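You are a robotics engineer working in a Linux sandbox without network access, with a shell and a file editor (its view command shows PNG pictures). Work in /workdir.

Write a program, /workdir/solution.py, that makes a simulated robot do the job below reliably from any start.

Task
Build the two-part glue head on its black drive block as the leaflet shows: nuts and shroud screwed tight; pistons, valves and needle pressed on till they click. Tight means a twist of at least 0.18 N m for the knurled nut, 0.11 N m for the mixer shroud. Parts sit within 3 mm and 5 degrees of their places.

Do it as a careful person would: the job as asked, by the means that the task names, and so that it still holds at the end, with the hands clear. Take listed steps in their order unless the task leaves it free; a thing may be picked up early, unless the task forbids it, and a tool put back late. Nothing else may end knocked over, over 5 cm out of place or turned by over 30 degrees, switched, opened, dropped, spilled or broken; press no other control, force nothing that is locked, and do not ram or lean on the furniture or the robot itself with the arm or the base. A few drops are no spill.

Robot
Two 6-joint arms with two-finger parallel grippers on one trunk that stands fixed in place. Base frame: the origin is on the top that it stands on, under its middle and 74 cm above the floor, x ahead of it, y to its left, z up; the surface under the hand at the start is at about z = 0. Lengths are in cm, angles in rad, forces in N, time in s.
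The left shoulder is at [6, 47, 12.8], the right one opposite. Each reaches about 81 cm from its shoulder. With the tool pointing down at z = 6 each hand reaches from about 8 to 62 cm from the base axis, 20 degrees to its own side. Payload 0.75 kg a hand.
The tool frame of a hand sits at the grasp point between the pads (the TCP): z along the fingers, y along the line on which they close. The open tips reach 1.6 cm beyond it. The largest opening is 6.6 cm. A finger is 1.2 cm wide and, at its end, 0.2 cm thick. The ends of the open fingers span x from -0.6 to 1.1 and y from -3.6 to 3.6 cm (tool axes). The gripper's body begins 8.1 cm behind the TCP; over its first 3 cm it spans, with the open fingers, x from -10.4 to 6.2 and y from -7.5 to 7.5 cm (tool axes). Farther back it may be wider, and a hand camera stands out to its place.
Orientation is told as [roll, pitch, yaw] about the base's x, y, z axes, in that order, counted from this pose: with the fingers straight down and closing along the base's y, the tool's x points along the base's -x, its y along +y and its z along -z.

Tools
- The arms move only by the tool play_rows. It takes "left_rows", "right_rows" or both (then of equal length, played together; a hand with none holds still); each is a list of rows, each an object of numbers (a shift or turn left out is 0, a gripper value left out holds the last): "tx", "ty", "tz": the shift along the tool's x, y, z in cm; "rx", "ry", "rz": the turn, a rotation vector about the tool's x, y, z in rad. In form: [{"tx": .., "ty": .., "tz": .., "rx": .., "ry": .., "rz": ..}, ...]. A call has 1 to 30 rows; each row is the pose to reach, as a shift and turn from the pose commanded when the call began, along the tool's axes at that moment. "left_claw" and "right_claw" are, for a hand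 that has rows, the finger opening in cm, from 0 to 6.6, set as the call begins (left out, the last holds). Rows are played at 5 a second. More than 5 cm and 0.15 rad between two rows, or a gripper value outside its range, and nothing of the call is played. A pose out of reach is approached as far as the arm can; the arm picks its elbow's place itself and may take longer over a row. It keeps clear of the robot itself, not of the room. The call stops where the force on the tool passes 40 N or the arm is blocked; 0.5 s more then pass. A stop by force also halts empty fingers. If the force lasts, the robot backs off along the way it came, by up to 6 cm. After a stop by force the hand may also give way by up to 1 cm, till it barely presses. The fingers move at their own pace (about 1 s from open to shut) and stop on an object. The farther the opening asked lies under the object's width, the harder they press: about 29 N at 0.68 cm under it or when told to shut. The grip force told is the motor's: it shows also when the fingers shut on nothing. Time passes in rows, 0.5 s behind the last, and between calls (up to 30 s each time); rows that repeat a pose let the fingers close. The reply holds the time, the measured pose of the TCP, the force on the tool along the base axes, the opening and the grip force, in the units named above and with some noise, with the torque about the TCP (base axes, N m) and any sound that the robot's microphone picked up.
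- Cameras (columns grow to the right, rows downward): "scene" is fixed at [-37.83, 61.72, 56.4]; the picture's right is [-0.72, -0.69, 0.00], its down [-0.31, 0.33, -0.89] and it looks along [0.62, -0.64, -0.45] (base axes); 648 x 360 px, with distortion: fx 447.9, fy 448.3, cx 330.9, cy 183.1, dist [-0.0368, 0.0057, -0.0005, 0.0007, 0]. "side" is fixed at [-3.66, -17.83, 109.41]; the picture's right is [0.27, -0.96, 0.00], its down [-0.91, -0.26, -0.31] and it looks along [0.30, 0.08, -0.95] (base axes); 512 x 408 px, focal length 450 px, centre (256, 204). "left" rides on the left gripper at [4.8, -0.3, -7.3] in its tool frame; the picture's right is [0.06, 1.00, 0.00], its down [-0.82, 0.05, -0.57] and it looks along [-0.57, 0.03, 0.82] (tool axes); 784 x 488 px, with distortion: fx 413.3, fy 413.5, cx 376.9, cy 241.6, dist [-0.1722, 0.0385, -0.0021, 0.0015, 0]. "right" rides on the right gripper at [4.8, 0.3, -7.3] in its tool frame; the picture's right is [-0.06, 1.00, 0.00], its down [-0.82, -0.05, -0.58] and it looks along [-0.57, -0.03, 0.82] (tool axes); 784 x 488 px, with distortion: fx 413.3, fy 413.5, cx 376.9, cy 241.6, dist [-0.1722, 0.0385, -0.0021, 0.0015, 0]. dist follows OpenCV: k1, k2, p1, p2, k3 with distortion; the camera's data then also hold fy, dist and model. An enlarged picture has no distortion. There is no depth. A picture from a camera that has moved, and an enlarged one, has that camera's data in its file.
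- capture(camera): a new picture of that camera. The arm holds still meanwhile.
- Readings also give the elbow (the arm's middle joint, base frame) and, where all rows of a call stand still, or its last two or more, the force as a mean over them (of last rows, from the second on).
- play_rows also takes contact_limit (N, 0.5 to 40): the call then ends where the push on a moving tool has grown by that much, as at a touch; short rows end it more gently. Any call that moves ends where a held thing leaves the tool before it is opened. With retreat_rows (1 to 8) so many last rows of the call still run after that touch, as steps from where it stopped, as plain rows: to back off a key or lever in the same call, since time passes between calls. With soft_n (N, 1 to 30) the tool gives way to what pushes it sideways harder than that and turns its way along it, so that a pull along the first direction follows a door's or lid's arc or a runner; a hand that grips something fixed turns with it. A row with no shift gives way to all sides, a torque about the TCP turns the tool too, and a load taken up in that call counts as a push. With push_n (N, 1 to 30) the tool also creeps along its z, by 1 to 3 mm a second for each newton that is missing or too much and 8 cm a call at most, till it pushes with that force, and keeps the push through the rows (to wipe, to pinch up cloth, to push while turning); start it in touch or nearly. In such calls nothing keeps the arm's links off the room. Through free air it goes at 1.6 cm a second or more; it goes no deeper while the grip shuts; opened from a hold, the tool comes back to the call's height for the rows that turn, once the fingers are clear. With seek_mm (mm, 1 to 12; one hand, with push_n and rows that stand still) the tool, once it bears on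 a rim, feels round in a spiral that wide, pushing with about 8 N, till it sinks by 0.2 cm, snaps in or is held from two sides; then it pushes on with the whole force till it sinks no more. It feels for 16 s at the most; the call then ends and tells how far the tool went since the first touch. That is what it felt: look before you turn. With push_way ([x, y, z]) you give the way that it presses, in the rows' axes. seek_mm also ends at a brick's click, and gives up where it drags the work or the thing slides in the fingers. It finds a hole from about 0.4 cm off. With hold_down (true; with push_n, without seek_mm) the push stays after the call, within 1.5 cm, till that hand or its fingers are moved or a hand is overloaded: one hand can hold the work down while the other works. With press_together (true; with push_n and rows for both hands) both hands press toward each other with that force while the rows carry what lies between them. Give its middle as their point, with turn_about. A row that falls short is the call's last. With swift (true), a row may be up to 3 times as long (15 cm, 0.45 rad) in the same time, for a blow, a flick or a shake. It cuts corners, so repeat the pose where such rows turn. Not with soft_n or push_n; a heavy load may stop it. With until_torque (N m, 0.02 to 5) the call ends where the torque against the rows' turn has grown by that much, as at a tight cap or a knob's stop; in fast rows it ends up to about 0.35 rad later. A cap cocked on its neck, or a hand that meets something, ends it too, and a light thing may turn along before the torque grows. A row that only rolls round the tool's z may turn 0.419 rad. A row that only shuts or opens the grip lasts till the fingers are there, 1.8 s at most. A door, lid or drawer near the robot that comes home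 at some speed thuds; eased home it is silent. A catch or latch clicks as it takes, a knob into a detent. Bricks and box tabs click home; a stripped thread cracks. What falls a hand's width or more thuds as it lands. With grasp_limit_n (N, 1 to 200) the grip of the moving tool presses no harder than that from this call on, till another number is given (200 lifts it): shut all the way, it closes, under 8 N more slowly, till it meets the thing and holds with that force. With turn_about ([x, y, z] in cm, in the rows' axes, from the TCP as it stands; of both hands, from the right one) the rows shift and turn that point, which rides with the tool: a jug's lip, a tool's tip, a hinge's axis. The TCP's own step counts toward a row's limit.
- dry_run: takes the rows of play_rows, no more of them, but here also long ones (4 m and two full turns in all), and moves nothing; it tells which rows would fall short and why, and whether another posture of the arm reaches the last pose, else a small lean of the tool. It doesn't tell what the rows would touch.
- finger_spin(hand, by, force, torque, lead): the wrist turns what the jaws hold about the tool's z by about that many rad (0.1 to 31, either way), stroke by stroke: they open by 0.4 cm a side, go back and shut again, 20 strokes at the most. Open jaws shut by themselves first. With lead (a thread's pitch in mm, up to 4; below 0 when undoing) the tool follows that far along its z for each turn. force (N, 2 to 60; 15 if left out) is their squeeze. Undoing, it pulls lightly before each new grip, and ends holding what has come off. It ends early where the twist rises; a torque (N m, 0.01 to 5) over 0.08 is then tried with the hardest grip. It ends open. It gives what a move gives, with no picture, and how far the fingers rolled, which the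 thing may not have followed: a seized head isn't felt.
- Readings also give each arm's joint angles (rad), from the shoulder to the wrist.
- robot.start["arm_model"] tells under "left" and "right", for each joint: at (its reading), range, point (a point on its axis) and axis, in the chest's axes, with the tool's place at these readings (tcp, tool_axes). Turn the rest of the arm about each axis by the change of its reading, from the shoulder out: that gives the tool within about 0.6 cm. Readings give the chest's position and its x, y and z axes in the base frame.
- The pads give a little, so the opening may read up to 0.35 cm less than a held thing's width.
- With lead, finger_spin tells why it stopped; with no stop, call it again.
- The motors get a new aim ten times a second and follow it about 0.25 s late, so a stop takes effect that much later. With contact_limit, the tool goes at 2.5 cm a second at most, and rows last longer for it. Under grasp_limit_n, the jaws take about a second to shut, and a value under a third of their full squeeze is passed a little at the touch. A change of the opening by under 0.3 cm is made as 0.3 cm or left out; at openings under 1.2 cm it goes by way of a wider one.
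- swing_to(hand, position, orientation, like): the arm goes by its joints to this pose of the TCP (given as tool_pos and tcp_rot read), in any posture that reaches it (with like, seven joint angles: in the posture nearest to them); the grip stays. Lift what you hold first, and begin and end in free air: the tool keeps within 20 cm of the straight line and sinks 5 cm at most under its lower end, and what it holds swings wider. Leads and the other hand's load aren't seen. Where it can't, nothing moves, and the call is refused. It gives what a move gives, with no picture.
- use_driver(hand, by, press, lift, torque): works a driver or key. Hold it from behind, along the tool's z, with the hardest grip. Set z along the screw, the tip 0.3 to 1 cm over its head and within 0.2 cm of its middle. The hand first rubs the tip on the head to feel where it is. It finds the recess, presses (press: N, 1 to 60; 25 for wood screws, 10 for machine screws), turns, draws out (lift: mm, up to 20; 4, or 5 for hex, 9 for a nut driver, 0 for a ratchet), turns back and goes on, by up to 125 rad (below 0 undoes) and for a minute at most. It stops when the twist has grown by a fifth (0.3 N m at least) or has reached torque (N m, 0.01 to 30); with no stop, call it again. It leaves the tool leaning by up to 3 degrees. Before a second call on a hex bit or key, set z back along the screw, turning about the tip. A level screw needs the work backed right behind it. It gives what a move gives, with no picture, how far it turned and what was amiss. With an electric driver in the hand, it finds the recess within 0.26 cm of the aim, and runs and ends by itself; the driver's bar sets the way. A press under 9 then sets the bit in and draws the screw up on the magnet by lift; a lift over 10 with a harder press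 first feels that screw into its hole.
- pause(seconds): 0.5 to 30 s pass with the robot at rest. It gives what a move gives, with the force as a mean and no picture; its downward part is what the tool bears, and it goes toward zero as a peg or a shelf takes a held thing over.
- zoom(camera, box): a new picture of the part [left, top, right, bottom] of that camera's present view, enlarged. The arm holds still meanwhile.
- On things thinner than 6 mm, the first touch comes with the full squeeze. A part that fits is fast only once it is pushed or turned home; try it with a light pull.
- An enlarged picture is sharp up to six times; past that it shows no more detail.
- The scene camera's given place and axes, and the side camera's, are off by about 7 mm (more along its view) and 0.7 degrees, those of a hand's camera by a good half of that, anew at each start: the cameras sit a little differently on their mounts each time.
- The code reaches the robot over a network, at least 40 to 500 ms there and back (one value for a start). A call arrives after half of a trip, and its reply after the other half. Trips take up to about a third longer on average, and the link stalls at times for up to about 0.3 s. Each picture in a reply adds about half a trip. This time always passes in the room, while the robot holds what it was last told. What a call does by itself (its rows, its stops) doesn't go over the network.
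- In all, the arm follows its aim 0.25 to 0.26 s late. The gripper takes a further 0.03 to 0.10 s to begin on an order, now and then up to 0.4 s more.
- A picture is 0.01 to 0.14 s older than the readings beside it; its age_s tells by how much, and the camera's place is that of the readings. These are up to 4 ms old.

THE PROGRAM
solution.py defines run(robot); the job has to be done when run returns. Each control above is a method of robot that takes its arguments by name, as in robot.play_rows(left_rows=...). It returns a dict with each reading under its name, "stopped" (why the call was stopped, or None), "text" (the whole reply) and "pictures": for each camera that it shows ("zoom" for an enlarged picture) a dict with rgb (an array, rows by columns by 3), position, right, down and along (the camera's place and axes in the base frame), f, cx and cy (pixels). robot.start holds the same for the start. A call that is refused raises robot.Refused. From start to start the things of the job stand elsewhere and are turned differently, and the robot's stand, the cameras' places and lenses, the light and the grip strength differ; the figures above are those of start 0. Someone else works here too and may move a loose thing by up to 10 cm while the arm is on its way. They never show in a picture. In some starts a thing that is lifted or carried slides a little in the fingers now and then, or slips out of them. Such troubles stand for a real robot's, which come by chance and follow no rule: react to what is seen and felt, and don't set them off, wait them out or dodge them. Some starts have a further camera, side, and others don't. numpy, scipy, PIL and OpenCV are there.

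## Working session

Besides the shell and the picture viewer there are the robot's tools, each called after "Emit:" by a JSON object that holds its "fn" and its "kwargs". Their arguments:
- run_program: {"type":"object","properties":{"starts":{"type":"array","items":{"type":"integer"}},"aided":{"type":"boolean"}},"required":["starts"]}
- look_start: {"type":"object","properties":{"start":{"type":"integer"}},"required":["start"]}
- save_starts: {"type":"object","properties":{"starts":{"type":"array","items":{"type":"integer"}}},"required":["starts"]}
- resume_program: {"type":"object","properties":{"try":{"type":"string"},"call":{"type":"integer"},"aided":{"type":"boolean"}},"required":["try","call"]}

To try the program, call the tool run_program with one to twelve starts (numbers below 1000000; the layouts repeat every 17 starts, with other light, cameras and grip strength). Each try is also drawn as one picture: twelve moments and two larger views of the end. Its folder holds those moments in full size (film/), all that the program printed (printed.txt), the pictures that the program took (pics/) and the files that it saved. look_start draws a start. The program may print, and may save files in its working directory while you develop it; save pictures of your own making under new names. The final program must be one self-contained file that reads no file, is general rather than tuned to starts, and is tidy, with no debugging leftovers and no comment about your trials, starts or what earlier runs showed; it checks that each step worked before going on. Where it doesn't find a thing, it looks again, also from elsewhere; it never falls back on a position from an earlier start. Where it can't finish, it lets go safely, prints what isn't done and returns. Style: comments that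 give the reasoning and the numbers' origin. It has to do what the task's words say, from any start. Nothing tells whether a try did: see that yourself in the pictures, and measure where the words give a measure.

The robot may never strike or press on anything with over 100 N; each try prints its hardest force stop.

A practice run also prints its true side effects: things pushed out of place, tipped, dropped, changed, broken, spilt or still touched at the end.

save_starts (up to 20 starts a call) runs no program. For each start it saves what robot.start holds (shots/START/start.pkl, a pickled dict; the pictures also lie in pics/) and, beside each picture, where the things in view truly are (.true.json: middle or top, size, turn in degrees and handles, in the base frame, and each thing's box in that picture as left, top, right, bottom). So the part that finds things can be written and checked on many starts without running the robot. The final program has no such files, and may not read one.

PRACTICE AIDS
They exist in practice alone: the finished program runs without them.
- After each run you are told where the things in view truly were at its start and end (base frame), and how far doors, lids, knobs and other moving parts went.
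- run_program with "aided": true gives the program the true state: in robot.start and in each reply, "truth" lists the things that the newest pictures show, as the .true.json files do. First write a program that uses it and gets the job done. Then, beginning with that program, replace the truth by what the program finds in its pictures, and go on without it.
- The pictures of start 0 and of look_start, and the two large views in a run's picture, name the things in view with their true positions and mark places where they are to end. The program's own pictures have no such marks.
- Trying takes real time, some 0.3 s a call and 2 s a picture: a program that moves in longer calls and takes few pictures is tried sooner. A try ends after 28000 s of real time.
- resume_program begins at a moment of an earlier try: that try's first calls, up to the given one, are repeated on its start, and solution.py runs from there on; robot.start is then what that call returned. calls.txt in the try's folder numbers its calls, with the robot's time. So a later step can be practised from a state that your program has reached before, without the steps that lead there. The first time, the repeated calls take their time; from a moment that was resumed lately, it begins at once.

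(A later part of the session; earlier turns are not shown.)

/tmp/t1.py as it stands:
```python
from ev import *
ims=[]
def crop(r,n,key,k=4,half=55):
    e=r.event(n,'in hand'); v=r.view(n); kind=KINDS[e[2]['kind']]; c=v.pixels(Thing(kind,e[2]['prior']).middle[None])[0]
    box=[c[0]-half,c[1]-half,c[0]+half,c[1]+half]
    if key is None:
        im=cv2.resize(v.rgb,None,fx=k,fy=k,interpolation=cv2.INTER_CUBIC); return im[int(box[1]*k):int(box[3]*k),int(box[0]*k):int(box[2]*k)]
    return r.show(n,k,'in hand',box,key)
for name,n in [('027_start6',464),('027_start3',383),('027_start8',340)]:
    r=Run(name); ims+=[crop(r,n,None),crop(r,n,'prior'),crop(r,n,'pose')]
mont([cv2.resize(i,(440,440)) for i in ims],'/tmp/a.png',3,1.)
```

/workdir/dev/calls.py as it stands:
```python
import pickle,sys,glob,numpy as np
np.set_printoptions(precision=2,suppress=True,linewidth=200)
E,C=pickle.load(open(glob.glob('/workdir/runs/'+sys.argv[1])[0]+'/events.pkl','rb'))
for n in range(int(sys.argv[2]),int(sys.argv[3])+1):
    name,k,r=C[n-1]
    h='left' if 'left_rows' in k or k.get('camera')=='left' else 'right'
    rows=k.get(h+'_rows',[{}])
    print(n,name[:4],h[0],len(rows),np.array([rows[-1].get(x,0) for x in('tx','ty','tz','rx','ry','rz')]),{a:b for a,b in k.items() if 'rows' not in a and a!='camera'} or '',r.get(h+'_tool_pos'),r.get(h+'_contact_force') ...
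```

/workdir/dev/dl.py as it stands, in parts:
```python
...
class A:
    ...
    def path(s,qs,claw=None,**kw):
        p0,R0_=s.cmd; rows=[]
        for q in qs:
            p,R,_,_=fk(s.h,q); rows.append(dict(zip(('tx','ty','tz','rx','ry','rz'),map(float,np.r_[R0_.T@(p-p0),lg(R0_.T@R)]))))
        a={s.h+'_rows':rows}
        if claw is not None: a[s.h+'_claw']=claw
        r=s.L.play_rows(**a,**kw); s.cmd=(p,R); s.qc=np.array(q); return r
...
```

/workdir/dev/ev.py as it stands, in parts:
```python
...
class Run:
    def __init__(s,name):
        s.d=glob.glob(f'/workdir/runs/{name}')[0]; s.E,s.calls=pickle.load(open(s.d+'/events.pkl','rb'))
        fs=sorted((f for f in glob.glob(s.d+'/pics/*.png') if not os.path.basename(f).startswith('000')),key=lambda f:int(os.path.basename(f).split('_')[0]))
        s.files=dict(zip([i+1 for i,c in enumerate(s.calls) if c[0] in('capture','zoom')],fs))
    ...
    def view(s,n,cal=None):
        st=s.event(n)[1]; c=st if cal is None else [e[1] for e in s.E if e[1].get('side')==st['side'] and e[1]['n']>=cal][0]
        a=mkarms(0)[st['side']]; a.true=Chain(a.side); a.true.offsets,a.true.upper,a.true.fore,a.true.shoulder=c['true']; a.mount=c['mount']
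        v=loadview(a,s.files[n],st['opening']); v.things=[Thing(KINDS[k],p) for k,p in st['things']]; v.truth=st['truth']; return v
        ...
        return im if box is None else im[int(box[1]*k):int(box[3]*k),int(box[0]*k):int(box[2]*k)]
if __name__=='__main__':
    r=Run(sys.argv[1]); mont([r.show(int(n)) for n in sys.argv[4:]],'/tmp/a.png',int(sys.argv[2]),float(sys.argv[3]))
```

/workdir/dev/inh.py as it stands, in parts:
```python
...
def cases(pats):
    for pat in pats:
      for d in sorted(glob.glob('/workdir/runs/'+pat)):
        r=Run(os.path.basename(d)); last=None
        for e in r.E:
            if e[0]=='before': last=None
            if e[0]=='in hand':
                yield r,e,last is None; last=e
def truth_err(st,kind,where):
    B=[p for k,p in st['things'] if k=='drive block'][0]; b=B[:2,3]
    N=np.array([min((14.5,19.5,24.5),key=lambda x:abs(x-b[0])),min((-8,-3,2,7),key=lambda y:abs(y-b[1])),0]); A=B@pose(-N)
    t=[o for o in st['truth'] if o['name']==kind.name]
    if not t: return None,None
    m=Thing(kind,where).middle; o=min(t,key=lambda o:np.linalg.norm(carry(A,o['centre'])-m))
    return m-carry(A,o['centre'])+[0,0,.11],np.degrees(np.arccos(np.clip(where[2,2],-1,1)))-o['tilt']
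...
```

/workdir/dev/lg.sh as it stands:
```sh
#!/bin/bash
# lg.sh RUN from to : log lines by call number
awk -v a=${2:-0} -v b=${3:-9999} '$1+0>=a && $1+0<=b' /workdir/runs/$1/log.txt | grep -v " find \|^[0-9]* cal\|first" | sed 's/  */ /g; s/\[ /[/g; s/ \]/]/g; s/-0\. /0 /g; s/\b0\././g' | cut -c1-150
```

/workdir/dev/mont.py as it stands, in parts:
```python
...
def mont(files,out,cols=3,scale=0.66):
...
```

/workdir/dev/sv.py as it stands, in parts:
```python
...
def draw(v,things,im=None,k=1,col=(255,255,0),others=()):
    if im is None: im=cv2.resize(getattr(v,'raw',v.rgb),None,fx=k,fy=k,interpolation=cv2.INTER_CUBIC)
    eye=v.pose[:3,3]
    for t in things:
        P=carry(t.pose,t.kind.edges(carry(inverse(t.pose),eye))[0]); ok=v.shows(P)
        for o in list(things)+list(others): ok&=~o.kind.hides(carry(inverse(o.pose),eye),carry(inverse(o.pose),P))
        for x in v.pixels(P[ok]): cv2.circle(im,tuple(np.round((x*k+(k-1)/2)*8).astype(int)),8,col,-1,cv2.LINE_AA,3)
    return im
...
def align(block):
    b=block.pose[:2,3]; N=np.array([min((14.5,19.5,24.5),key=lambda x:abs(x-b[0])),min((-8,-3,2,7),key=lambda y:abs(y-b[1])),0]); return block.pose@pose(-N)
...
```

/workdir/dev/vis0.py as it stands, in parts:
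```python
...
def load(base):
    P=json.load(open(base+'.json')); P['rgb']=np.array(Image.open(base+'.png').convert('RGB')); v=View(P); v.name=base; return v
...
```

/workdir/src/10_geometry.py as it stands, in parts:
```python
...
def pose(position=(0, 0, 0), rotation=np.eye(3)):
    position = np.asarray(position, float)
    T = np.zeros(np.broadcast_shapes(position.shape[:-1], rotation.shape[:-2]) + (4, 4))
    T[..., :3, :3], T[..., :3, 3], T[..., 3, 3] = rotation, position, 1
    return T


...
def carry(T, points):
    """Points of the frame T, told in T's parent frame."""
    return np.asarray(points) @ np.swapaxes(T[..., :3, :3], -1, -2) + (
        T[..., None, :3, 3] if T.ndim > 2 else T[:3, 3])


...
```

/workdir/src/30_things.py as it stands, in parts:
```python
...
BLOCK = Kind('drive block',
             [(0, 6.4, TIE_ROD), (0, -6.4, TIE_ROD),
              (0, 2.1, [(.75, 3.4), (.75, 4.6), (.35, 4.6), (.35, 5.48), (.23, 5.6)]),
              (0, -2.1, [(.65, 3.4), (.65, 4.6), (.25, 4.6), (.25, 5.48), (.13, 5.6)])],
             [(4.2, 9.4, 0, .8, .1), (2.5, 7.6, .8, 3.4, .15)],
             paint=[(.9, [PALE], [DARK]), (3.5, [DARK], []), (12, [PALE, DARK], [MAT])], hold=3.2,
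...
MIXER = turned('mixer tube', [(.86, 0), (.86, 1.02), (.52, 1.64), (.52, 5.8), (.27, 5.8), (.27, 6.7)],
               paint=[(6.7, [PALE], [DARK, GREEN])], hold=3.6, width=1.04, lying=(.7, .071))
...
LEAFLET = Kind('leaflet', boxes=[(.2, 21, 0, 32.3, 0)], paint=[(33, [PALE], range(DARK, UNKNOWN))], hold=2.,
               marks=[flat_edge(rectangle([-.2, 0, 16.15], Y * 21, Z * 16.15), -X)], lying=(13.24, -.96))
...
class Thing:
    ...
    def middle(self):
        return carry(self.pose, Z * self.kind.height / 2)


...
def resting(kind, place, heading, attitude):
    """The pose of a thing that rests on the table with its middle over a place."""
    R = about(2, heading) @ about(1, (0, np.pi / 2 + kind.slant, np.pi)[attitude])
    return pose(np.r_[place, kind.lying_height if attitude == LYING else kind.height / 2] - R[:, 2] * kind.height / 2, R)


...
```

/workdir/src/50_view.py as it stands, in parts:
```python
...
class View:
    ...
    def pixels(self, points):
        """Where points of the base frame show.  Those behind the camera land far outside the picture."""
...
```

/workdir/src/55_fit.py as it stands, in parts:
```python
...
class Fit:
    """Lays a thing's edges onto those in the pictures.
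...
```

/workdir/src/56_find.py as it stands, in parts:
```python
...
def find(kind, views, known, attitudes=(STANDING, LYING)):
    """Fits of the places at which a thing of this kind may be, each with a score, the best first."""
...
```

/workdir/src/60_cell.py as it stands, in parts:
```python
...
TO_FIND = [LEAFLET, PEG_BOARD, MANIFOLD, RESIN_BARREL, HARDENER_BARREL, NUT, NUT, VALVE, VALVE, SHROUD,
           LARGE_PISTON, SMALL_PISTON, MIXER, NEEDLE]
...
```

View /tmp/a.png

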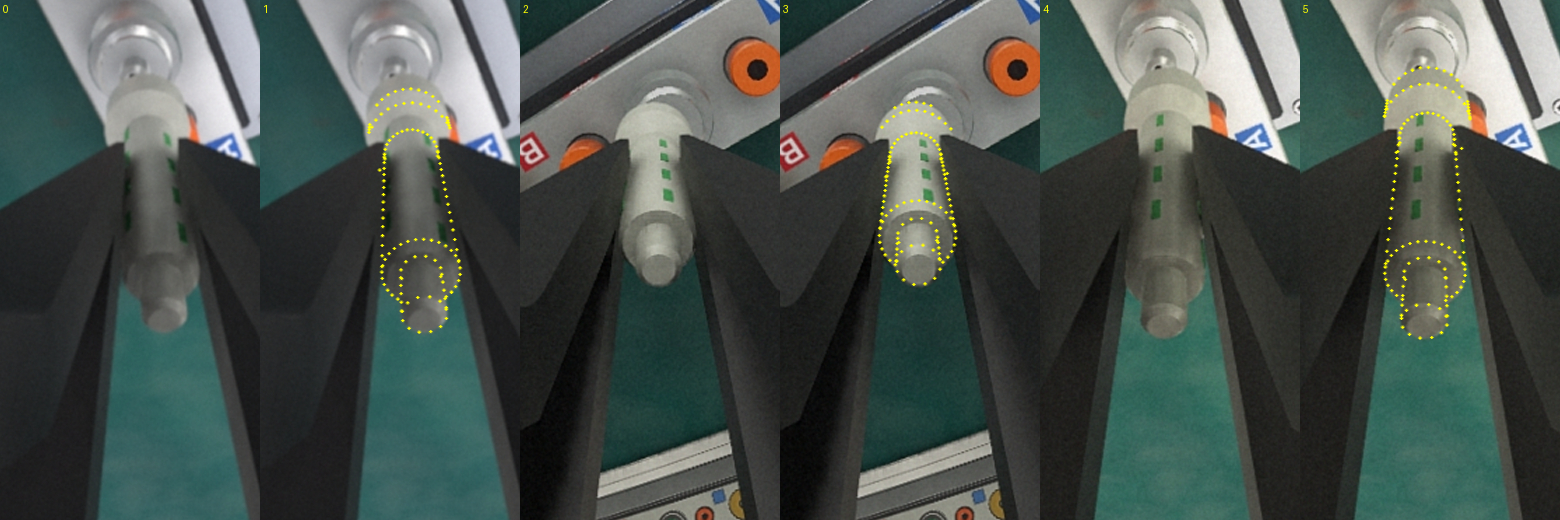

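```bash
cd /workdir/dev && cp /tmp/t1.py t1.py && OMP_NUM_THREADS=1 python3 t1.py
```

```text
(no output)
```

View /tmp/a.png

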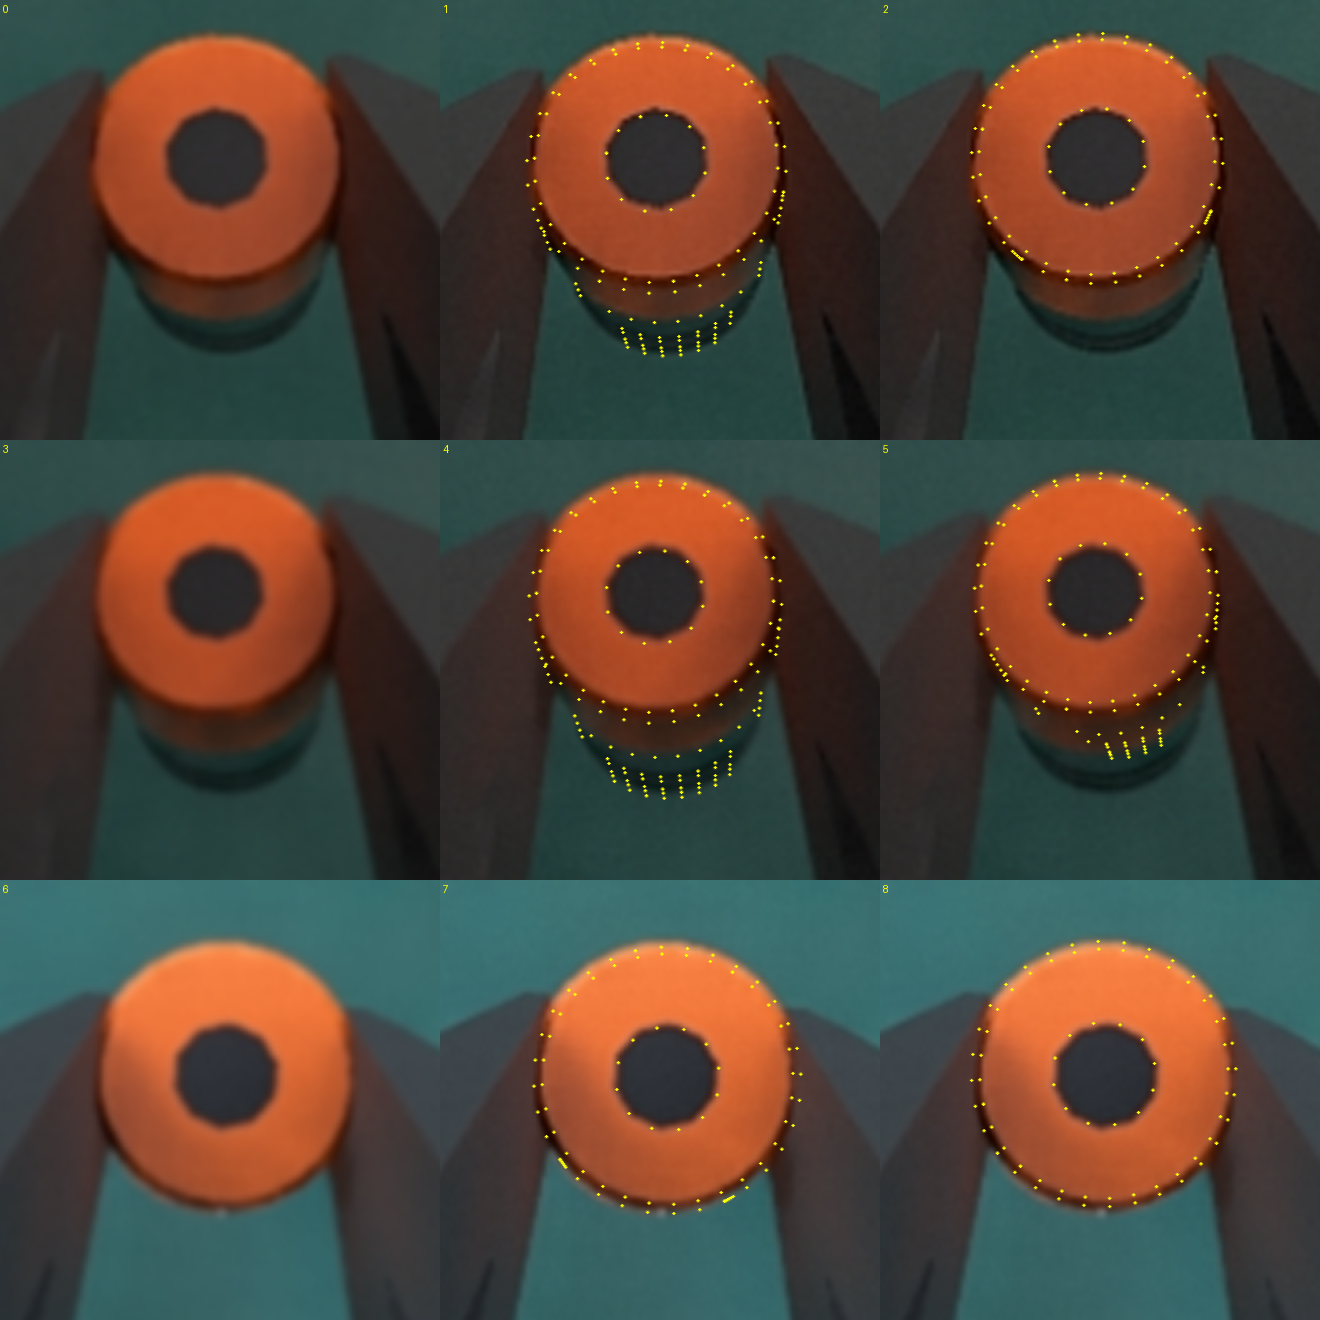

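```bash
cd /workdir/dev && cat > inb.py <<'E'
from inh import *
H={'rig':([.2,.05,.2,.012,.015,.012],32),'tight':([.2,.05,.2,.02,.035,.02],32),'med':([.25,.05,.25,.03,.12,.03],48),'wide':([.5,.06,.7,.03,.3,.03],160),'far':([.5,.06,.7,.015,.02,.015],100)}
rows=[]
for r,e,first in cases(sys.argv[1:]):
    k=KINDS[e[2]['kind']]; v=r.view(e[1]['n']); R=e[2]['frame'][:3,:3]
    p,pt=truth_err(e[1],k,e[2]['prior'])
    if p is None or abs(pt)>90: continue
    row=dict(run=r.d[-11:],n=e[1]['n'],kind=k.name,first=first,lean=np.degrees(np.arccos(-R[2,2])),prior=(p@R,pt,0,np.zeros(6)))
    for h,(play,starts) in H.items():
        f=Fit(Thing(k,e[2]['prior']),[v],e[2]['frame'],play,starts=starts); a,t=truth_err(e[1],k,f.pose); row[h]=(a@R,t,f.quality,getattr(f,'motion',np.zeros(6)))
    rows.append(row)
pickle.dump(rows,open('inb.pkl','wb'))
for kind in sorted({r['kind'] for r in rows}):
    S=[r for r in rows if r['kind']==kind and r['first']]
    print(kind[:12].ljust(12),len(S),' | '.join('%s %.2f/%.2f %.1f/%.0f q%.2f'%(h,np.mean([np.linalg.norm(r[h][0]) for r in S]),np.max([np.linalg.norm(r[h][0]) for r in S]),np.mean([abs(r[h][1]) for r in S]),np.max([abs(r[h][1]) for r in S]),np.min([r[h][2] for r in S])) for h in ['prior',*H]))
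E
OMP_NUM_THREADS=1 python3 inb.py '025*' '026*' '027*'
```

```text
check valve  62 prior 0.18/0.83 0.8/4 q0.00 | rig 0.13/0.82 0.7/3 q0.15 | tight 0.13/0.74 0.6/2 q0.13 | med 0.15/1.06 1.5/12 q0.14 | wide 0.17/1.00 3.2/21 q0.16 | far 0.13/0.84 0.7/4 q0.14
dosing needl 11 prior 0.16/0.32 1.7/4 q0.00 | rig 0.15/0.24 1.5/4 q0.49 | tight 0.16/0.28 1.2/3 q0.52 | med 0.16/0.30 1.3/3 q0.52 | wide 0.16/0.31 1.3/3 q0.52 | far 0.15/0.26 1.5/3 q0.51
hardener bar 8 prior 0.09/0.12 0.4/1 q0.00 | rig 0.10/0.16 0.4/1 q0.54 | tight 0.10/0.16 0.4/1 q0.55 | med 0.10/0.16 0.4/1 q0.54 | wide 0.10/0.16 0.4/1 q0.55 | far 0.10/0.16 0.4/1 q0.55
knurled nut  14 prior 0.09/0.18 0.3/1 q0.00 | rig 0.08/0.13 0.3/1 q0.68 | tight 0.07/0.13 0.5/1 q0.67 | med 0.08/0.14 0.9/3 q0.68 | wide 0.07/0.13 0.9/4 q0.67 | far 0.08/0.13 0.4/1 q0.67
large piston 9 prior 0.15/0.33 0.3/0 q0.00 | rig 0.07/0.12 0.7/1 q0.56 | tight 0.07/0.12 1.0/1 q0.56 | med 0.09/0.15 2.7/15 q0.48 | wide 0.13/0.21 7.8/19 q0.42 | far 0.07/0.12 0.8/1 q0.56
manifold     13 prior 0.11/0.26 0.3/1 q0.00 | rig 0.08/0.12 0.3/1 q0.50 | tight 0.08/0.12 0.3/1 q0.50 | med 0.08/0.12 0.3/1 q0.50 | wide 0.08/0.12 0.3/1 q0.50 | far 0.08/0.12 0.3/1 q0.50
mixer shroud 8 prior 0.18/0.28 0.8/2 q0.00 | rig 0.16/0.25 0.6/1 q0.51 | tight 0.16/0.25 0.6/1 q0.51 | med 0.16/0.25 0.6/1 q0.51 | wide 0.16/0.25 0.6/1 q0.51 | far 0.16/0.25 0.6/1 q0.51
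mixer tube   17 prior 0.24/1.08 0.5/1 q0.00 | rig 0.17/0.69 0.5/1 q0.24 | tight 0.18/0.71 1.1/4 q0.25 | med 0.20/0.69 1.4/4 q0.25 | wide 0.21/0.93 1.7/6 q0.26 | far 0.17/0.60 0.6/1 q0.24
resin barrel 8 prior 0.12/0.22 0.4/2 q0.00 | rig 0.10/0.15 0.5/2 q0.52 | tight 0.10/0.16 0.5/2 q0.52 | med 0.11/0.17 0.4/2 q0.52 | wide 0.10/0.16 0.5/2 q0.52 | far 0.10/0.16 0.5/2 q0.52
small piston 9 prior 0.10/0.19 0.7/3 q0.00 | rig 0.11/0.22 1.1/2 q0.55 | tight 0.10/0.22 1.4/3 q0.55 | med 0.11/0.22 2.0/5 q0.49 | wide 0.13/0.28 6.0/10 q0.47 | far 0.11/0.22 1.2/3 q0.55
```

```bash
cd /workdir/dev && cat > t1.py <<'E'
import pickle,numpy as np
np.set_printoptions(precision=2,suppress=True,linewidth=200)
rows=pickle.load(open('inb.pkl','rb'))
for r in rows:
    if np.linalg.norm(r['far'][3][:3])>.28 or abs(r['far'][1])>2.5 or max(r['med'][2],r['wide'][2])>r['far'][2]+.05 or np.linalg.norm(r['far'][0])>.3:
        print(r['run'],r['n'],r['kind'][:8],'F'*r['first'],'L%.0f'%r['lean'],'pri',r['prior'][0].round(1),'%.0f'%r['prior'][1],' | '.join('%s %s %.0f q%.2f'%(h,r[h][0].round(1),r[h][1],r[h][2]) for h in('far','tight','wide')))
E
python3 t1.py | sed 's/  */ /g; s/\[ /[/g; s/ \]/]/g; s/-0\. /0 /g; s/\b0\././g'
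```

```text
025_start12 140 check va L4 pri [.3 -.1 1.4] -7 far [-.3 0 1.6] -6 q0.25 | tight [-.3 -.1 1.6] -4 q0.26 | wide [-.2 0 .8] 17 q0.24
025_start12 144 check va L4 pri [.2 -.1 1.4] -6 far [-.3 -.1 1.7] -5 q0.24 | tight [-.3 -.1 1.5] -3 q0.25 | wide [-.8 -.1 2.5] 14 q0.36
025_start12 148 check va L3 pri [.3 -.2 1.3] -7 far [-.3 -.2 1.9] -6 q0.19 | tight [-.3 -.2 1.2] 1 q0.30 | wide [-.9 -.2 2.5] 16 q0.29
/025_start4 80 check va F L2 pri [.4 .7 -.1] -0 far [.2 .7 -.5] -1 q0.14 | tight [.2 .6 -.3] 0 q0.13 | wide [.2 .7 -.3] 21 q0.16
/025_start4 84 check va L2 pri [.3 .9 -.2] 0 far [. .9 -.4] 1 q0.14 | tight [.3 .9 -.3] 2 q0.18 | wide [.3 .9 -.6] 20 q0.16
026_start12 216 dosing n F L0 pri [.1 . -.1] -3 far [.1 0 -.1] -3 q0.61 | tight [.1 0 -.1] -3 q0.60 | wide [.1 0 -.1] -3 q0.60
/026_start5 123 check va F L26 pri [.4 .3 -.4] -3 far [.7 .2 .2] -4 q0.17 | tight [.3 .3 -.4] -2 q0.17 | wide [1. .2 -.2] -15 q0.18
/026_start5 166 check va F L35 pri [.3 -.1 .] -1 far [-.1 -.2 .1] -0 q0.63 | tight [. -.2 -.] -0 q0.70 | wide [.1 -.2 .4] 11 q0.70
/026_start5 233 check va F L46 pri [.1 .1 -.2] -1 far [-.1 .1 -.1] 0 q0.57 | tight [-.1 .1 -.1] -0 q0.60 | wide [-.1 .1 .6] 12 q0.67
/027_start0 382 check va L1 pri [.1 .1 .4] -7 far [. .1 .] -3 q0.57 | tight [. .1 -.] -1 q0.65 | wide [. .1 -.1] -0 q0.67
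/027_start0 529 mixer sh F L45 pri [. -.1 -.1] -0 far [-.1 -.1 .1] 1 q0.56 | tight [-.1 -.1 .1] 1 q0.56 | wide [-.1 -.1 .1] 1 q0.56
/027_start1 349 check va F L52 pri [-.2 -.1 -.3] 4 far [.1 -.1 -.3] 2 q0.64 | tight [.1 -.1 -.4] 2 q0.64 | wide [.3 -.1 -.1] 17 q0.66
/027_start1 512 mixer tu L4 pri [-.1 . -.1] -4 far [-.1 . -.1] -3 q0.38 | tight [-.1 . -.2] -3 q0.38 | wide [-.1 . -.2] -3 q0.38
/027_start1 554 mixer sh F L45 pri [-.1 . -.3] -2 far [-.2 0 .] -0 q0.62 | tight [-.1 0 .] -0 q0.61 | wide [-.1 0 .] -0 q0.62
/027_start3 383 check va F L46 pri [. . -.1] -1 far [. . -.] -0 q0.53 | tight [. . -.1] -0 q0.53 | wide [.1 0 .6] 13 q0.68
/027_start3 454 check va F L36 pri [. . -.2] -1 far [-.1 . .1] -0 q0.62 | tight [0 . .] -0 q0.62 | wide [. . .3] 7 q0.63
/027_start4 96 check va F L2 pri [.2 -.1 .3] -0 far [0 -.1 -.1] 0 q0.62 | tight [0 -.1 -.] 0 q0.62 | wide [0 -.1 -.] 0 q0.62
/027_start6 464 check va F L45 pri [-.1 .1 -.1] 0 far [0 .1 -.1] 1 q0.61 | tight [-.1 .1 -.1] 1 q0.60 | wide [0 .1 .5] 13 q0.67
/027_start7 72 dosing n F L28 pri [-.1 .1 .] -4 far [-.1 .1 -.] -3 q0.51 | tight [0 .1 -.1] 0 q0.63 | wide [0 .1 -.1] 1 q0.64
/027_start7 130 small pi L17 pri [-.1 0 -.] -4 far [-.1 0 -.] -3 q0.53 | tight [0 0 -.] -2 q0.57 | wide [0 0 -.] -2 q0.53
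/027_start7 426 mixer tu F L12 pri [.1 0 -.] -0 far [-.1 0 .3] -0 q0.42 | tight [-.1 0 .2] -1 q0.42 | wide [-.1 0 .3] -0 q0.41
/027_start8 527 mixer tu F L0 pri [.2 . -.5] -1 far [. . -.] -1 q0.26 | tight [.1 . -.1] -0 q0.26 | wide [. . -.] -1 q0.26
/027_start8 529 mixer tu L0 pri [.2 -.1 -.6] -1 far [. 0 -.1] -1 q0.28 | tight [. 0 -.1] -1 q0.27 | wide [. 0 -.1] -1 q0.28
/027_start8 553 mixer tu F L0 pri [.2 0 -.7] -1 far [-.1 0 -.6] 0 q0.26 | tight [0 0 -.6] 0 q0.26 | wide [0 0 -.6] 0 q0.26
/027_start8 555 mixer tu L0 pri [.2 0 -.8] -1 far [0 0 -.7] 0 q0.26 | tight [0 0 -.7] 0 q0.26 | wide [0 . .3] -1 q0.25
/027_start8 578 mixer tu F L0 pri [.3 . -1.] -1 far [-.1 . -.6] -0 q0.26 | tight [. . -.7] 0 q0.25 | wide [-.2 .1 -.9] 6 q0.26
/027_start8 580 mixer tu L1 pri [.3 . -1.1] -0 far [.1 . -.1] -0 q0.36 | tight [. . -.8] 1 q0.24 | wide [.1 . -.1] -0 q0.35
/027_start9 80 large pi F L0 pri [.3 0 .2] 0 far [0 0 .] 1 q0.68 | tight [0 0 .] 1 q0.68 | wide [0 0 -.1] 19 q0.48
/027_start9 92 large pi L15 pri [.1 . -.1] -3 far [0 . .1] -3 q0.63 | tight [. . .1] -2 q0.64 | wide [. . .1] -1 q0.65
/027_start9 136 small pi F L35 pri [-.1 .1 .1] -1 far [0 .1 -.2] -3 q0.55 | tight [0 .1 -.1] -3 q0.55 | wide [0 .1 -.1] -4 q0.55
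```

```bash
cd /workdir/dev && cat > t1.py <<'E'
from inh import *
ims=[]
def crop(r,e,k=3.,half=(70,125)):
    v=r.view(e[1]['n']); kind=KINDS[e[2]['kind']]
    f=Fit(Thing(kind,e[2]['prior']),[v],e[2]['frame'],[.3,.05,.4,.012,.015,.012],starts=64)
    c=v.pixels(Thing(kind,f.pose).middle[None])[0]+[0,15]
    box=[c[0]-half[0],c[1]-half[1],c[0]+half[0],c[1]+half[1]]
    v.raw=(255*(v.raw/255.)**.6).astype(np.uint8)
    im=draw(v,[Thing(kind,f.pose)],k=k,col=(255,0,0)); print(r.d[-11:],e[1]['n'],f.quality,f.motion)
    return im[int(box[1]*k):int(box[3]*k),int(box[0]*k):int(box[2]*k)]
for r,e,first in cases(['027_start8','027_start1','027_start3','027_start4']):
    if first and e[2]['kind']=='mixer tube' and e[1]['n'] not in(475,501,527,553,578): ims.append(crop(r,e))
mont([cv2.resize(i,(420,750)) for i in ims[:4]],'/tmp/a.png',4,1.)
E
OMP_NUM_THREADS=1 python3 t1.py
```

```text
/027_start8 448 0.2696847822243593 [ 0.01  0.02  0.05  0.   -0.02  0.  ]
/027_start1 498 0.40134793157549825 [ 0.01  0.01 -0.12  0.01 -0.02  0.  ]
/027_start3 75 0.3948681620210028 [ 0.01  0.01 -0.08  0.01 -0.01 -0.  ]
/027_start3 494 0.35501406451046 [ 0.05  0.01 -0.09 -0.01 -0.02 -0.  ]
/027_start4 514 0.519192842545655 [-0.03 -0.01  0.03  0.   -0.01 -0.  ]
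```

View /tmp/a.png

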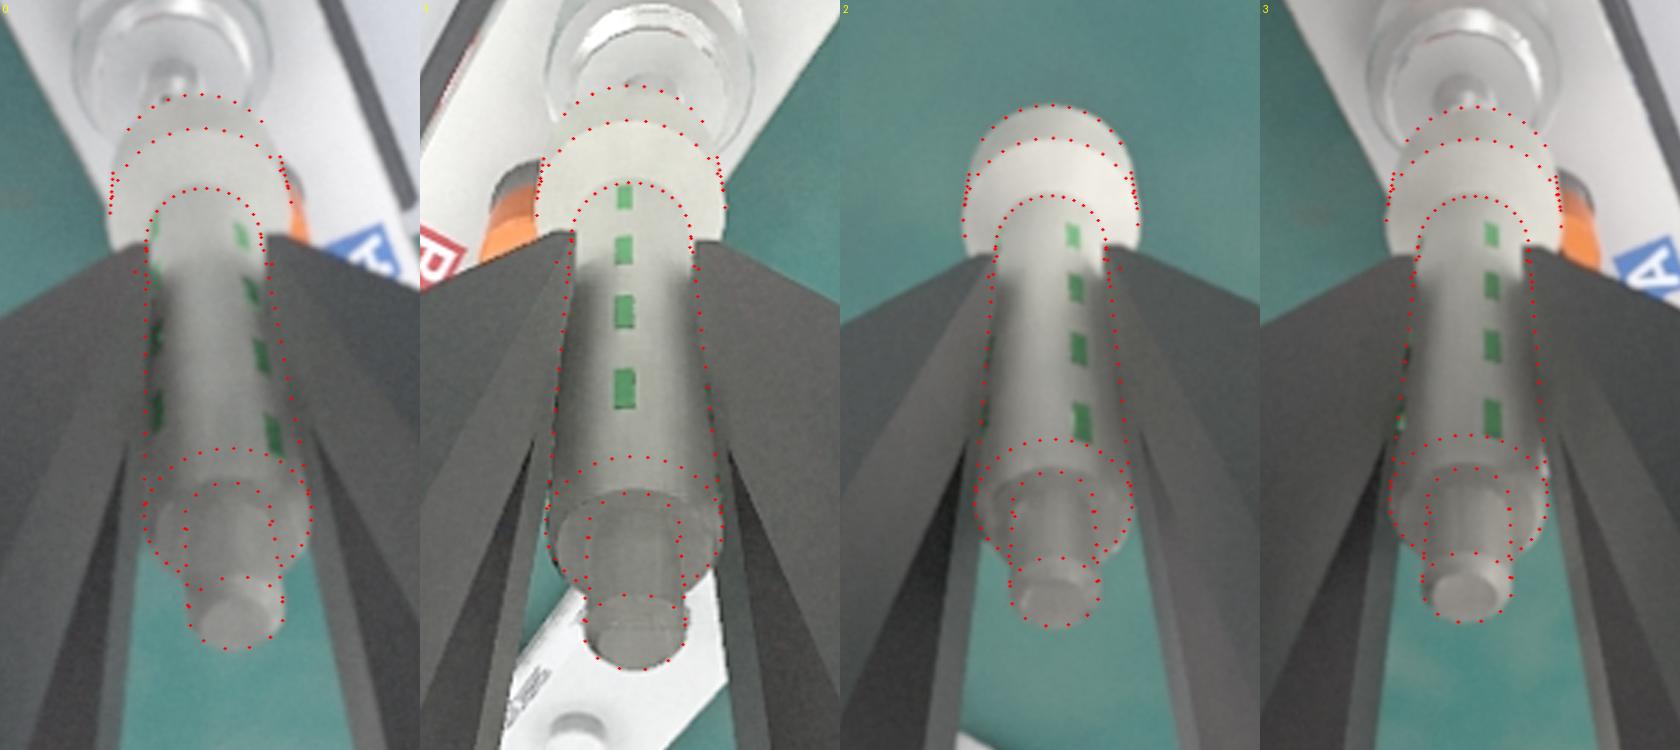

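```bash
cd /workdir && bash dev/lg.sh 027_start11 60 200 | head -30; echo; bash dev/lg.sh 027_start0 366 384; echo; bash dev/lg.sh 027_start0 585 602; grep -n "!" runs/027_start0/log.txt | grep -v heard | head
```

```text
72 recal 144 [.51 1.11 4.04]
72 surveyed at 147.0 block [19.17 -3.13] cpu 33
72 PLAN check valve [12.42 8.34 .59] left lean 90 * cost 19.1 (2.1 1.1) ('lay', array([27.3 , 33.29]))
75 before q .58 a 52 [-.01 .06 .12] [. .5 -.8] err [-.05 -.06 .] tilt 86/88 
82 gripped 2.79 [.01 -.07 .01] B 2
85 in hand q .64 a 65 [.06 -.01 .04] [3.2 -.1 -.5] err [-.07 -.16 -.04] tilt 90/90 
91 PLAN mixer tube [44.18 11.64 .24] left lean 0 cost inf (inf inf) ('lay', array([47.51, 11.33]))
91 TROUBLE Trouble('no hand can take it')
91 PLAN mixer tube [44.18 11.64 .24] left lean 0 cost inf (inf inf) ('lay', array([47.51, 11.33]))
91 TROUBLE Trouble('no hand can take it')
91 PLAN mixer tube [44.18 11.64 .24] left lean 0 cost inf (inf inf) ('lay', array([47.51, 11.33]))
91 TROUBLE Trouble('no hand can take it')
91 PLAN mixer tube [44.18 11.64 .24] left lean 0 cost inf (inf inf) ('lay', array([47.51, 11.33]))
91 TROUBLE Trouble('no hand can take it')
91 PLAN mixer tube [44.18 11.64 .24] left lean 0 cost inf (inf inf) ('lay', array([47.51, 11.33]))
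91 TROUBLE Trouble('no hand can take it')
91 PLAN mixer tube [44.18 11.64 .24] left lean 0 cost inf (inf inf) ('lay', array([47.51, 11.33]))
91 TROUBLE Trouble('no hand can take it')
91 PLAN mixer tube [44.18 11.64 .24] left lean 0 cost inf (inf inf) ('lay', array([47.51, 11.33]))
91 TROUBLE Trouble('no hand can take it')
91 PLAN mixer tube [44.18 11.64 .24] left lean 0 cost inf (inf inf) ('lay', array([47.51, 11.33]))
91 TROUBLE Trouble('no hand can take it')

366 PLAN check valve [23.5 30. 1.4] left lean 0 cost 1.1 (.3 .8) seat
368 before q .60 a 58 [.2 -.16 .06] [. . .] err [.04 -.12 -.04] tilt 0/0 
372 gripped 1.38 [. .02 .05] B -2
375 in hand q .70 a 73 [.06 .01 -.05] [-.3 .2 -.] err [.03 .03 -.13] tilt 2/1 
375 anchor q .48 a 88 [-.01 -.06 .14] [0 . .1] err [.02 -.04 -.22] tilt 0/0 
376 entry [.06 -.13 1.28] [.5 .7] B 6 1.38 
377 down [.09 -.17 1.26] [-.7 -.1] B 7 1.38 
378 shove [-.01 .04 .77] [.2 .6] B 20 1.4 
378 TROUBLE Trouble('it did not go home')
382 in hand q .65 a 71 [.11 -.01 -.46] [-.9 -8.4 -.1] err [.05 .03 -.06] tilt 8/8 
382 anchor q .48 a 108 [.05 -.02 .08] [.1 .2 .] err [.09 .01 -.17] tilt 0/0 

585 in hand q .63 a 42 [.06 -.02 -.19] [.3 1.6 .8] err [.12 -.14 -.04] tilt 2/1 
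585 anchor q .63 a 47 [-.02 .1 .06] [-.1 0 .1] err [.04 -.07 -.18] tilt 0/0 
593 entry [-.08 .16 1.09] [-1. -1.3] B -1 1.14 
594 down [-.21 .07 .93] [.6 .8] B 5 1.14 
595 shove [-.17 .09 .93] [.2 1.1] B 11 1.14 
595 TROUBLE Trouble('it did not go in')
599 in hand q .64 a 43 [. . -.] [.1 .1 .2] err [.07 -.13 -.02] tilt 0/2 
599 anchor q .58 a 40 [-.05 .08 -.01] [-.1 -.1 -.] err [.06 -.11 -.11] tilt 0/0 
602 entry [.02 -.02 1.08] [0 .3] B -2 1.14 
```

```bash
cd /workdir && grep "find" runs/027_start11/log.txt | sed 's/  */ /g' | cut -c1-140; cd dev; cat > t1.py <<'E'
from ev import *
r=Run('027_start0')
for i,c in enumerate(r.calls):
    s=c[2].get('stopped')
    if s and 'torque' not in str(s): print(i+1,s)
r=Run('027_start11')
print([ (o['name'],o['centre'],o['tilt']) for e in r.E if e[0]=='picture' for o in e[1]['truth'] if o['name'] in('mixer tube','peg board')][:3])
print([(e[1]['n'],e[1]['side']) for e in r.E if e[0]=='picture' and any(o['name']=='mixer tube' for o in e[1]['truth'])])
E
OMP_NUM_THREADS=1 python3 t1.py
```

```text
54 find leaflet [49.95 -9.07] z0.8 c0.86 q0.82 s1.25; [42. -8.61] z0.8 c0.02 q0.36 s0.37
54 find peg board [ 34.65 -14.64] z1.0 c0.95 q0.72 s1.19; [ 34.65 -14.64] z1.0 c0.94 q0.72 s1.18
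54 find manifold [17.04 29.62] z1.0 c0.88 q0.67 s1.45; [17.04 29.62] z1.0 c0.81 q0.63 s1.04
54 find resin barrel [27.79 11.15] z1.0 c0.90 q0.59 s1.04; [ 46.5 -41.6] z1.0 c0.79 q0.16 s0.55
54 find hardener barrel [ 29.43 -35.9 ] z1.0 c0.88 q0.69 s1.12; [ 29.52 -35.11] z1.0 c0.77 q0.24 s0.62
54 find knurled nut [ 9.61 -8.39] z1.0 c0.82 q0.79 s1.20; [ 18.77 -45.48] z1.0 c0.93 q0.73 s1.19
56 find knurled nut [ 18.77 -45.48] z1.0 c0.93 q0.73 s1.19; [ 18.76 -45.51] z1.0 c0.93 q0.73 s1.19
58 find knurled nut [ 9.6 -8.38] z1.0 c0.77 q0.80 s1.18; [ 18.74 -45.5 ] z1.0 c0.85 q0.71 s1.13
58 find knurled nut [ 18.74 -45.5 ] z1.0 c0.85 q0.71 s1.13; [ 18.74 -45.48] z1.0 c0.85 q0.71 s1.13
58 find check valve [12.51 8.32] z0.1 c0.65 q0.56 s0.89; [ 21.4 -20.17] z0.0 c0.39 q0.65 s0.85
61 find check valve [12.5 8.27] z0.1 c0.70 q0.55 s0.90; [12.53 8.35] z0.1 c0.65 q0.54 s0.87
61 find check valve [ 21.39 -20.18] z0.0 c0.31 q0.62 s0.77; [12.53 8.32] z0.1 c0.00 q0.60 s0.60
64 find check valve [ 21.4 -20.18] z0.0 c0.36 q0.61 s0.80; [12.53 8.32] z0.1 c0.00 q0.60 s0.60
64 find mixer shroud [ 22.81 -16.76] z-0.1 c0.78 q0.48 s0.87; [ 22.78 -16.96] z-0.1 c0.73 q0.30 s0.67
66 find mixer shroud [ 22.8 -16.77] z-0.1 c0.79 q0.48 s0.88; [ 22.77 -16.99] z-0.1 c0.69 q0.30 s0.65
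66 find large piston [11.43 19.57] z1.0 c0.83 q0.56 s0.98; [11.42 19.51] z-0.0 c0.77 q0.42 s0.80
66 find small piston [31.85 6.27] z1.0 c0.92 q0.66 s1.11; [31.86 6.21] z-0.1 c0.91 q0.43 s0.88
66 find mixer tube [44.13 11.76] z-0.0 c0.81 q0.36 s0.77; [44.3 11.61] z-0.1 c0.78 q0.37 s0.76
69 find mixer tube [44.16 11.65] z-0.0 c0.88 q0.38 s0.82; [44.3 11.58] z-0.1 c0.81 q0.40 s0.80
72 find mixer tube [44.16 11.65] z-0.0 c0.88 q0.38 s0.82; [44.3 11.58] z-0.1 c0.81 q0.40 s0.80
72 find dosing needle [ 14.51 -25.79] z0.0 c0.90 q0.63 s1.08; [ 14.52 -25.79] z0.0 c0.90 q0.63 s1.08
411 stopped in row 4 (right hand): the force on the tool passed its limit at 40 N (the readings are from after the stop); the commanded pose is now the measured one
[('mixer tube', [36.3, -16.2, 4.2], 0), ('mixer tube', [36.3, -16.2, 4.2], 0), ('peg board', [34.9, -14.5, 0.9], 0)]
[(3, 'left'), (5, 'left'), (7, 'left'), (9, 'left'), (11, 'left'), (13, 'left'), (15, 'left'), (17, 'left'), (19, 'left'), (21, 'left'), (23, 'left'), (25, 'left'), (27, 'left'), (30, 'right'), (32, 'right'), (34, 'right'), (36, 'right'), (38, 'right'), (40, 'right'), (42, 'right'), (44, 'right'), (46, 'right'), (48, 'right'), (50, 'right'), (52, 'right'), (54, 'right'), (56, 'right'), (58, 'right'), (61, 'left'), (64, 'right'), (66, 'right'), (69, 'left'), (72, 'right'), (75, 'left'), (85, 'left')]
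```

```bash
cd /workdir && bash dev/lg.sh 027_start0 400 424; cd dev; python3 calls.py 027_start0 408 413 | cut -c1-200; cat > t1.py <<'E'
from ev import *
r=Run('027_start11')
ims=[]
for n in(69,44,46):
    v=r.view(n); ims.append(draw(v,[Thing(MIXER,pose([36.05,-16.35,.75])),Thing(MIXER,resting(MIXER,[44.16,11.65],0,1))][:1]))
v=r.view(72); ims.append(v.raw)
mont(ims,'/tmp/a.png',2,.9)
E
OMP_NUM_THREADS=1 python3 t1.py
```

```text
401 seated q .65 a 40 [.04 -.08 .22] [3.9 .1 -.] err [-.06 -.08 .01] tilt 4/4 
407 push 7 [.15 .03 -.33] [-.1 -.2] B 12 .0 
408 push 10 [.17 .03 -.36] [. -.3] B 14 .0 
409 push 13 [.18 .01 -.39] [.3 -.3] B 18 .0 
410 push 16 [.17 0 -.41] [.2 -.3] B 22 .0 
411 ! heard: snap stopped in row 4 (right hand): the force on the tool passed its limit at 40 N (the readings are from after the
411 push 19 [-.19 .02 -.79] [0 .2] B -2 .0 CLICK
413 DONE check valve 713.0
413 PLAN check valve [12.95 -10.2 .89] right lean -112 cost 19.8 (1.1 1.8) ('lay', array([36.3 , -1.21]))
415 before q .61 a 68 [-.2 -.01 -.03] [. 1. -4.5] err [.2 .05 .16] tilt 89/88 
421 gripped 1.36 [.06 -.02 -.12] B -0
424 in hand q .63 a 90 [-.03 -.02 .15] [.2 -.7 .5] err [-.21 -.14 .] tilt 87/86 
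408 play r 4 [ 0.1   0.14  0.59 -0.    0.01 -0.  ]  [25.25, -0.07, 13.7] [4.8, 8.8, 21.7] 0.0  
409 play r 4 [ 0.1   0.15  0.43 -0.    0.01 -0.  ]  [25.26, -0.1, 13.67] [1.8, 2.6, 22.1] 0.0  
410 play r 4 [ 0.09  0.15  0.43 -0.    0.01 -0.  ]  [25.26, -0.11, 13.65] [-2.3, -7.8, 20.7] 0.0  
411 play r 4 [ 0.08  0.15  0.42 -0.    0.01 -0.  ]  [24.9, -0.1, 13.26] [-1.9, -7.1, -3.0] 0.0 stopped in row 4 (right hand): the force on the tool passed its limit at 40 N (the readings are from afte
412 play r 2 [-0.14 -0.09 -1.31  0.   -0.03  0.  ]  [25.04, 0.04, 13.56] [-0.1, 1.4, -5.0] 0.0  
413 play r 2 [-0.22 -0.17 -2.81  0.    0.    0.  ]  [25.12, 0.18, 16.9] [-2.8, -6.9, -4.1] 0.0  
```

View /tmp/a.png

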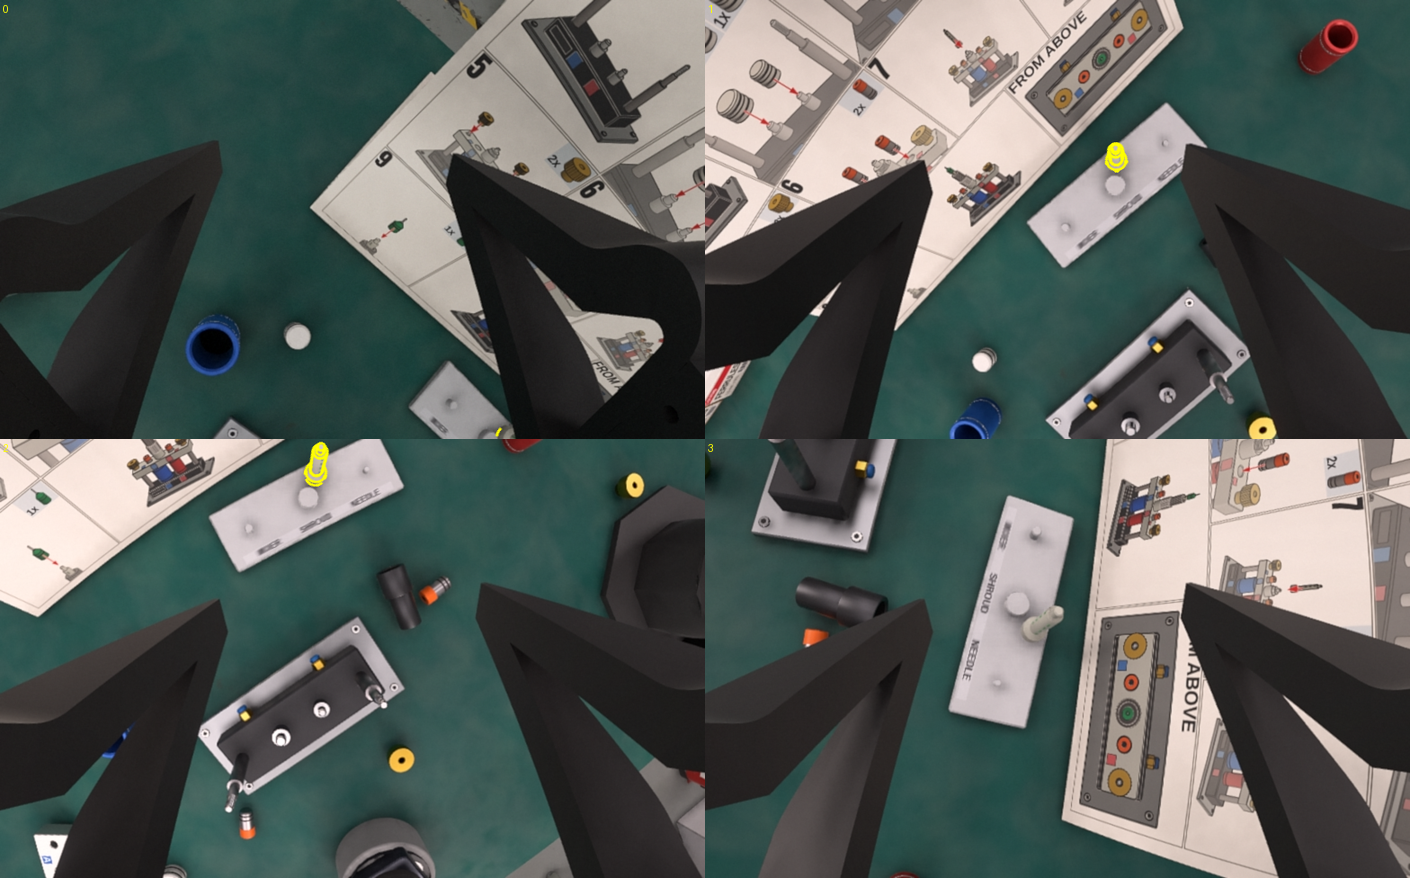

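```bash
cd /workdir/dev && cat > ft.py <<'E'
"""offline finder test on the survey views of finished runs: ft.py 'PAT' [kind]"""
from ev import *
def survey_views(r):
    pics=[e for e in r.E if e[0]=='picture']
    first=[e for e in r.E if e[0]=='before'][0][1]['n'] if any(e[0]=='before' for e in r.E) else 10**6
    V=[]
    for e in pics:
        n=e[1]['n']
        if n>=first: break
        try: v=r.view(n,cal=first)
        except IndexError: v=r.view(n,cal=[p[1]['n'] for p in pics if p[1]['side']==e[1]['side']][-1])
        v.n=n; V.append(v)
    things=r.view(first).things
    T={}
    for v in V:
        for o in v.truth: T[(o['name'],tuple(round(x) for x in o['centre']))]=o
    return V,things,list(T.values())
if __name__=='__main__':
  for d in sorted(sum((glob.glob('/workdir/runs/'+p) for p in sys.argv[1].split()),[])):
    r=Run(os.path.basename(d)); V,things,T=survey_views(r)
    block=[t for t in things if t.kind is BLOCK][0]; A=align(block)
    V=[v for v in V if v.pose[2,3]>28][:15]
    for t in things:
        if t.kind is LEAFLET: t.margin=1.
    out=[]
    for k in TO_FIND[2:]:
        if len(sys.argv)>2 and sys.argv[2] not in k.name or k.name in[o[0] for o in out]: continue
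        known=[t for t in things if t.kind not in TO_FIND[TO_FIND.index(k):]]
        true=[carry(A,o['centre']) for o in T if o['name']==k.name]
        fits=find(k,V,known)
        ok=[min(np.linalg.norm(Thing(k,f.pose).middle-c) for c in true)<.6 for f in fits]
        good=[max([f.score for f in fits if np.linalg.norm(Thing(k,f.pose).middle-c)<.6],default=0) for c in true]
        far=[f.score for f in fits if min(np.linalg.norm(Thing(k,f.pose).middle-c) for c in true)>1.5]
        out.append((k.name,min(good),max(far,default=0)))
    print(d[-11:],len(V),' '.join('%s %.2f/%.2f%s'%(n.split()[-1][:4] if 'pist' not in n else n[:3],g,b,'!'*int(g<max(b+.1,.75))) for n,g,b in out),flush=True)
E
time OMP_NUM_THREADS=1 python3 ft.py '027* 026*' mixer\ tube
```

```text
026_start12 15 tube 1.15/0.83
/026_start2 15 tube 1.22/0.88
/026_start5 15 tube 0.97/0.72
/027_start0 15 tube 0.96/0.38
/027_start1 15 tube 1.13/0.78
027_start10 15 tube 1.05/0.82
027_start11 15 tube 0.81/0.87!
/027_start3 15 tube 1.02/0.62
/027_start4 15 tube 1.10/0.46
/027_start6 15 tube 1.09/0.82
/027_start7 15 tube 1.08/0.83
/027_start8 15 tube 1.14/0.74
/027_start9 15 tube 1.23/0.93
real	0m31.293s
user	0m28.970s
sys	0m1.752s
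```

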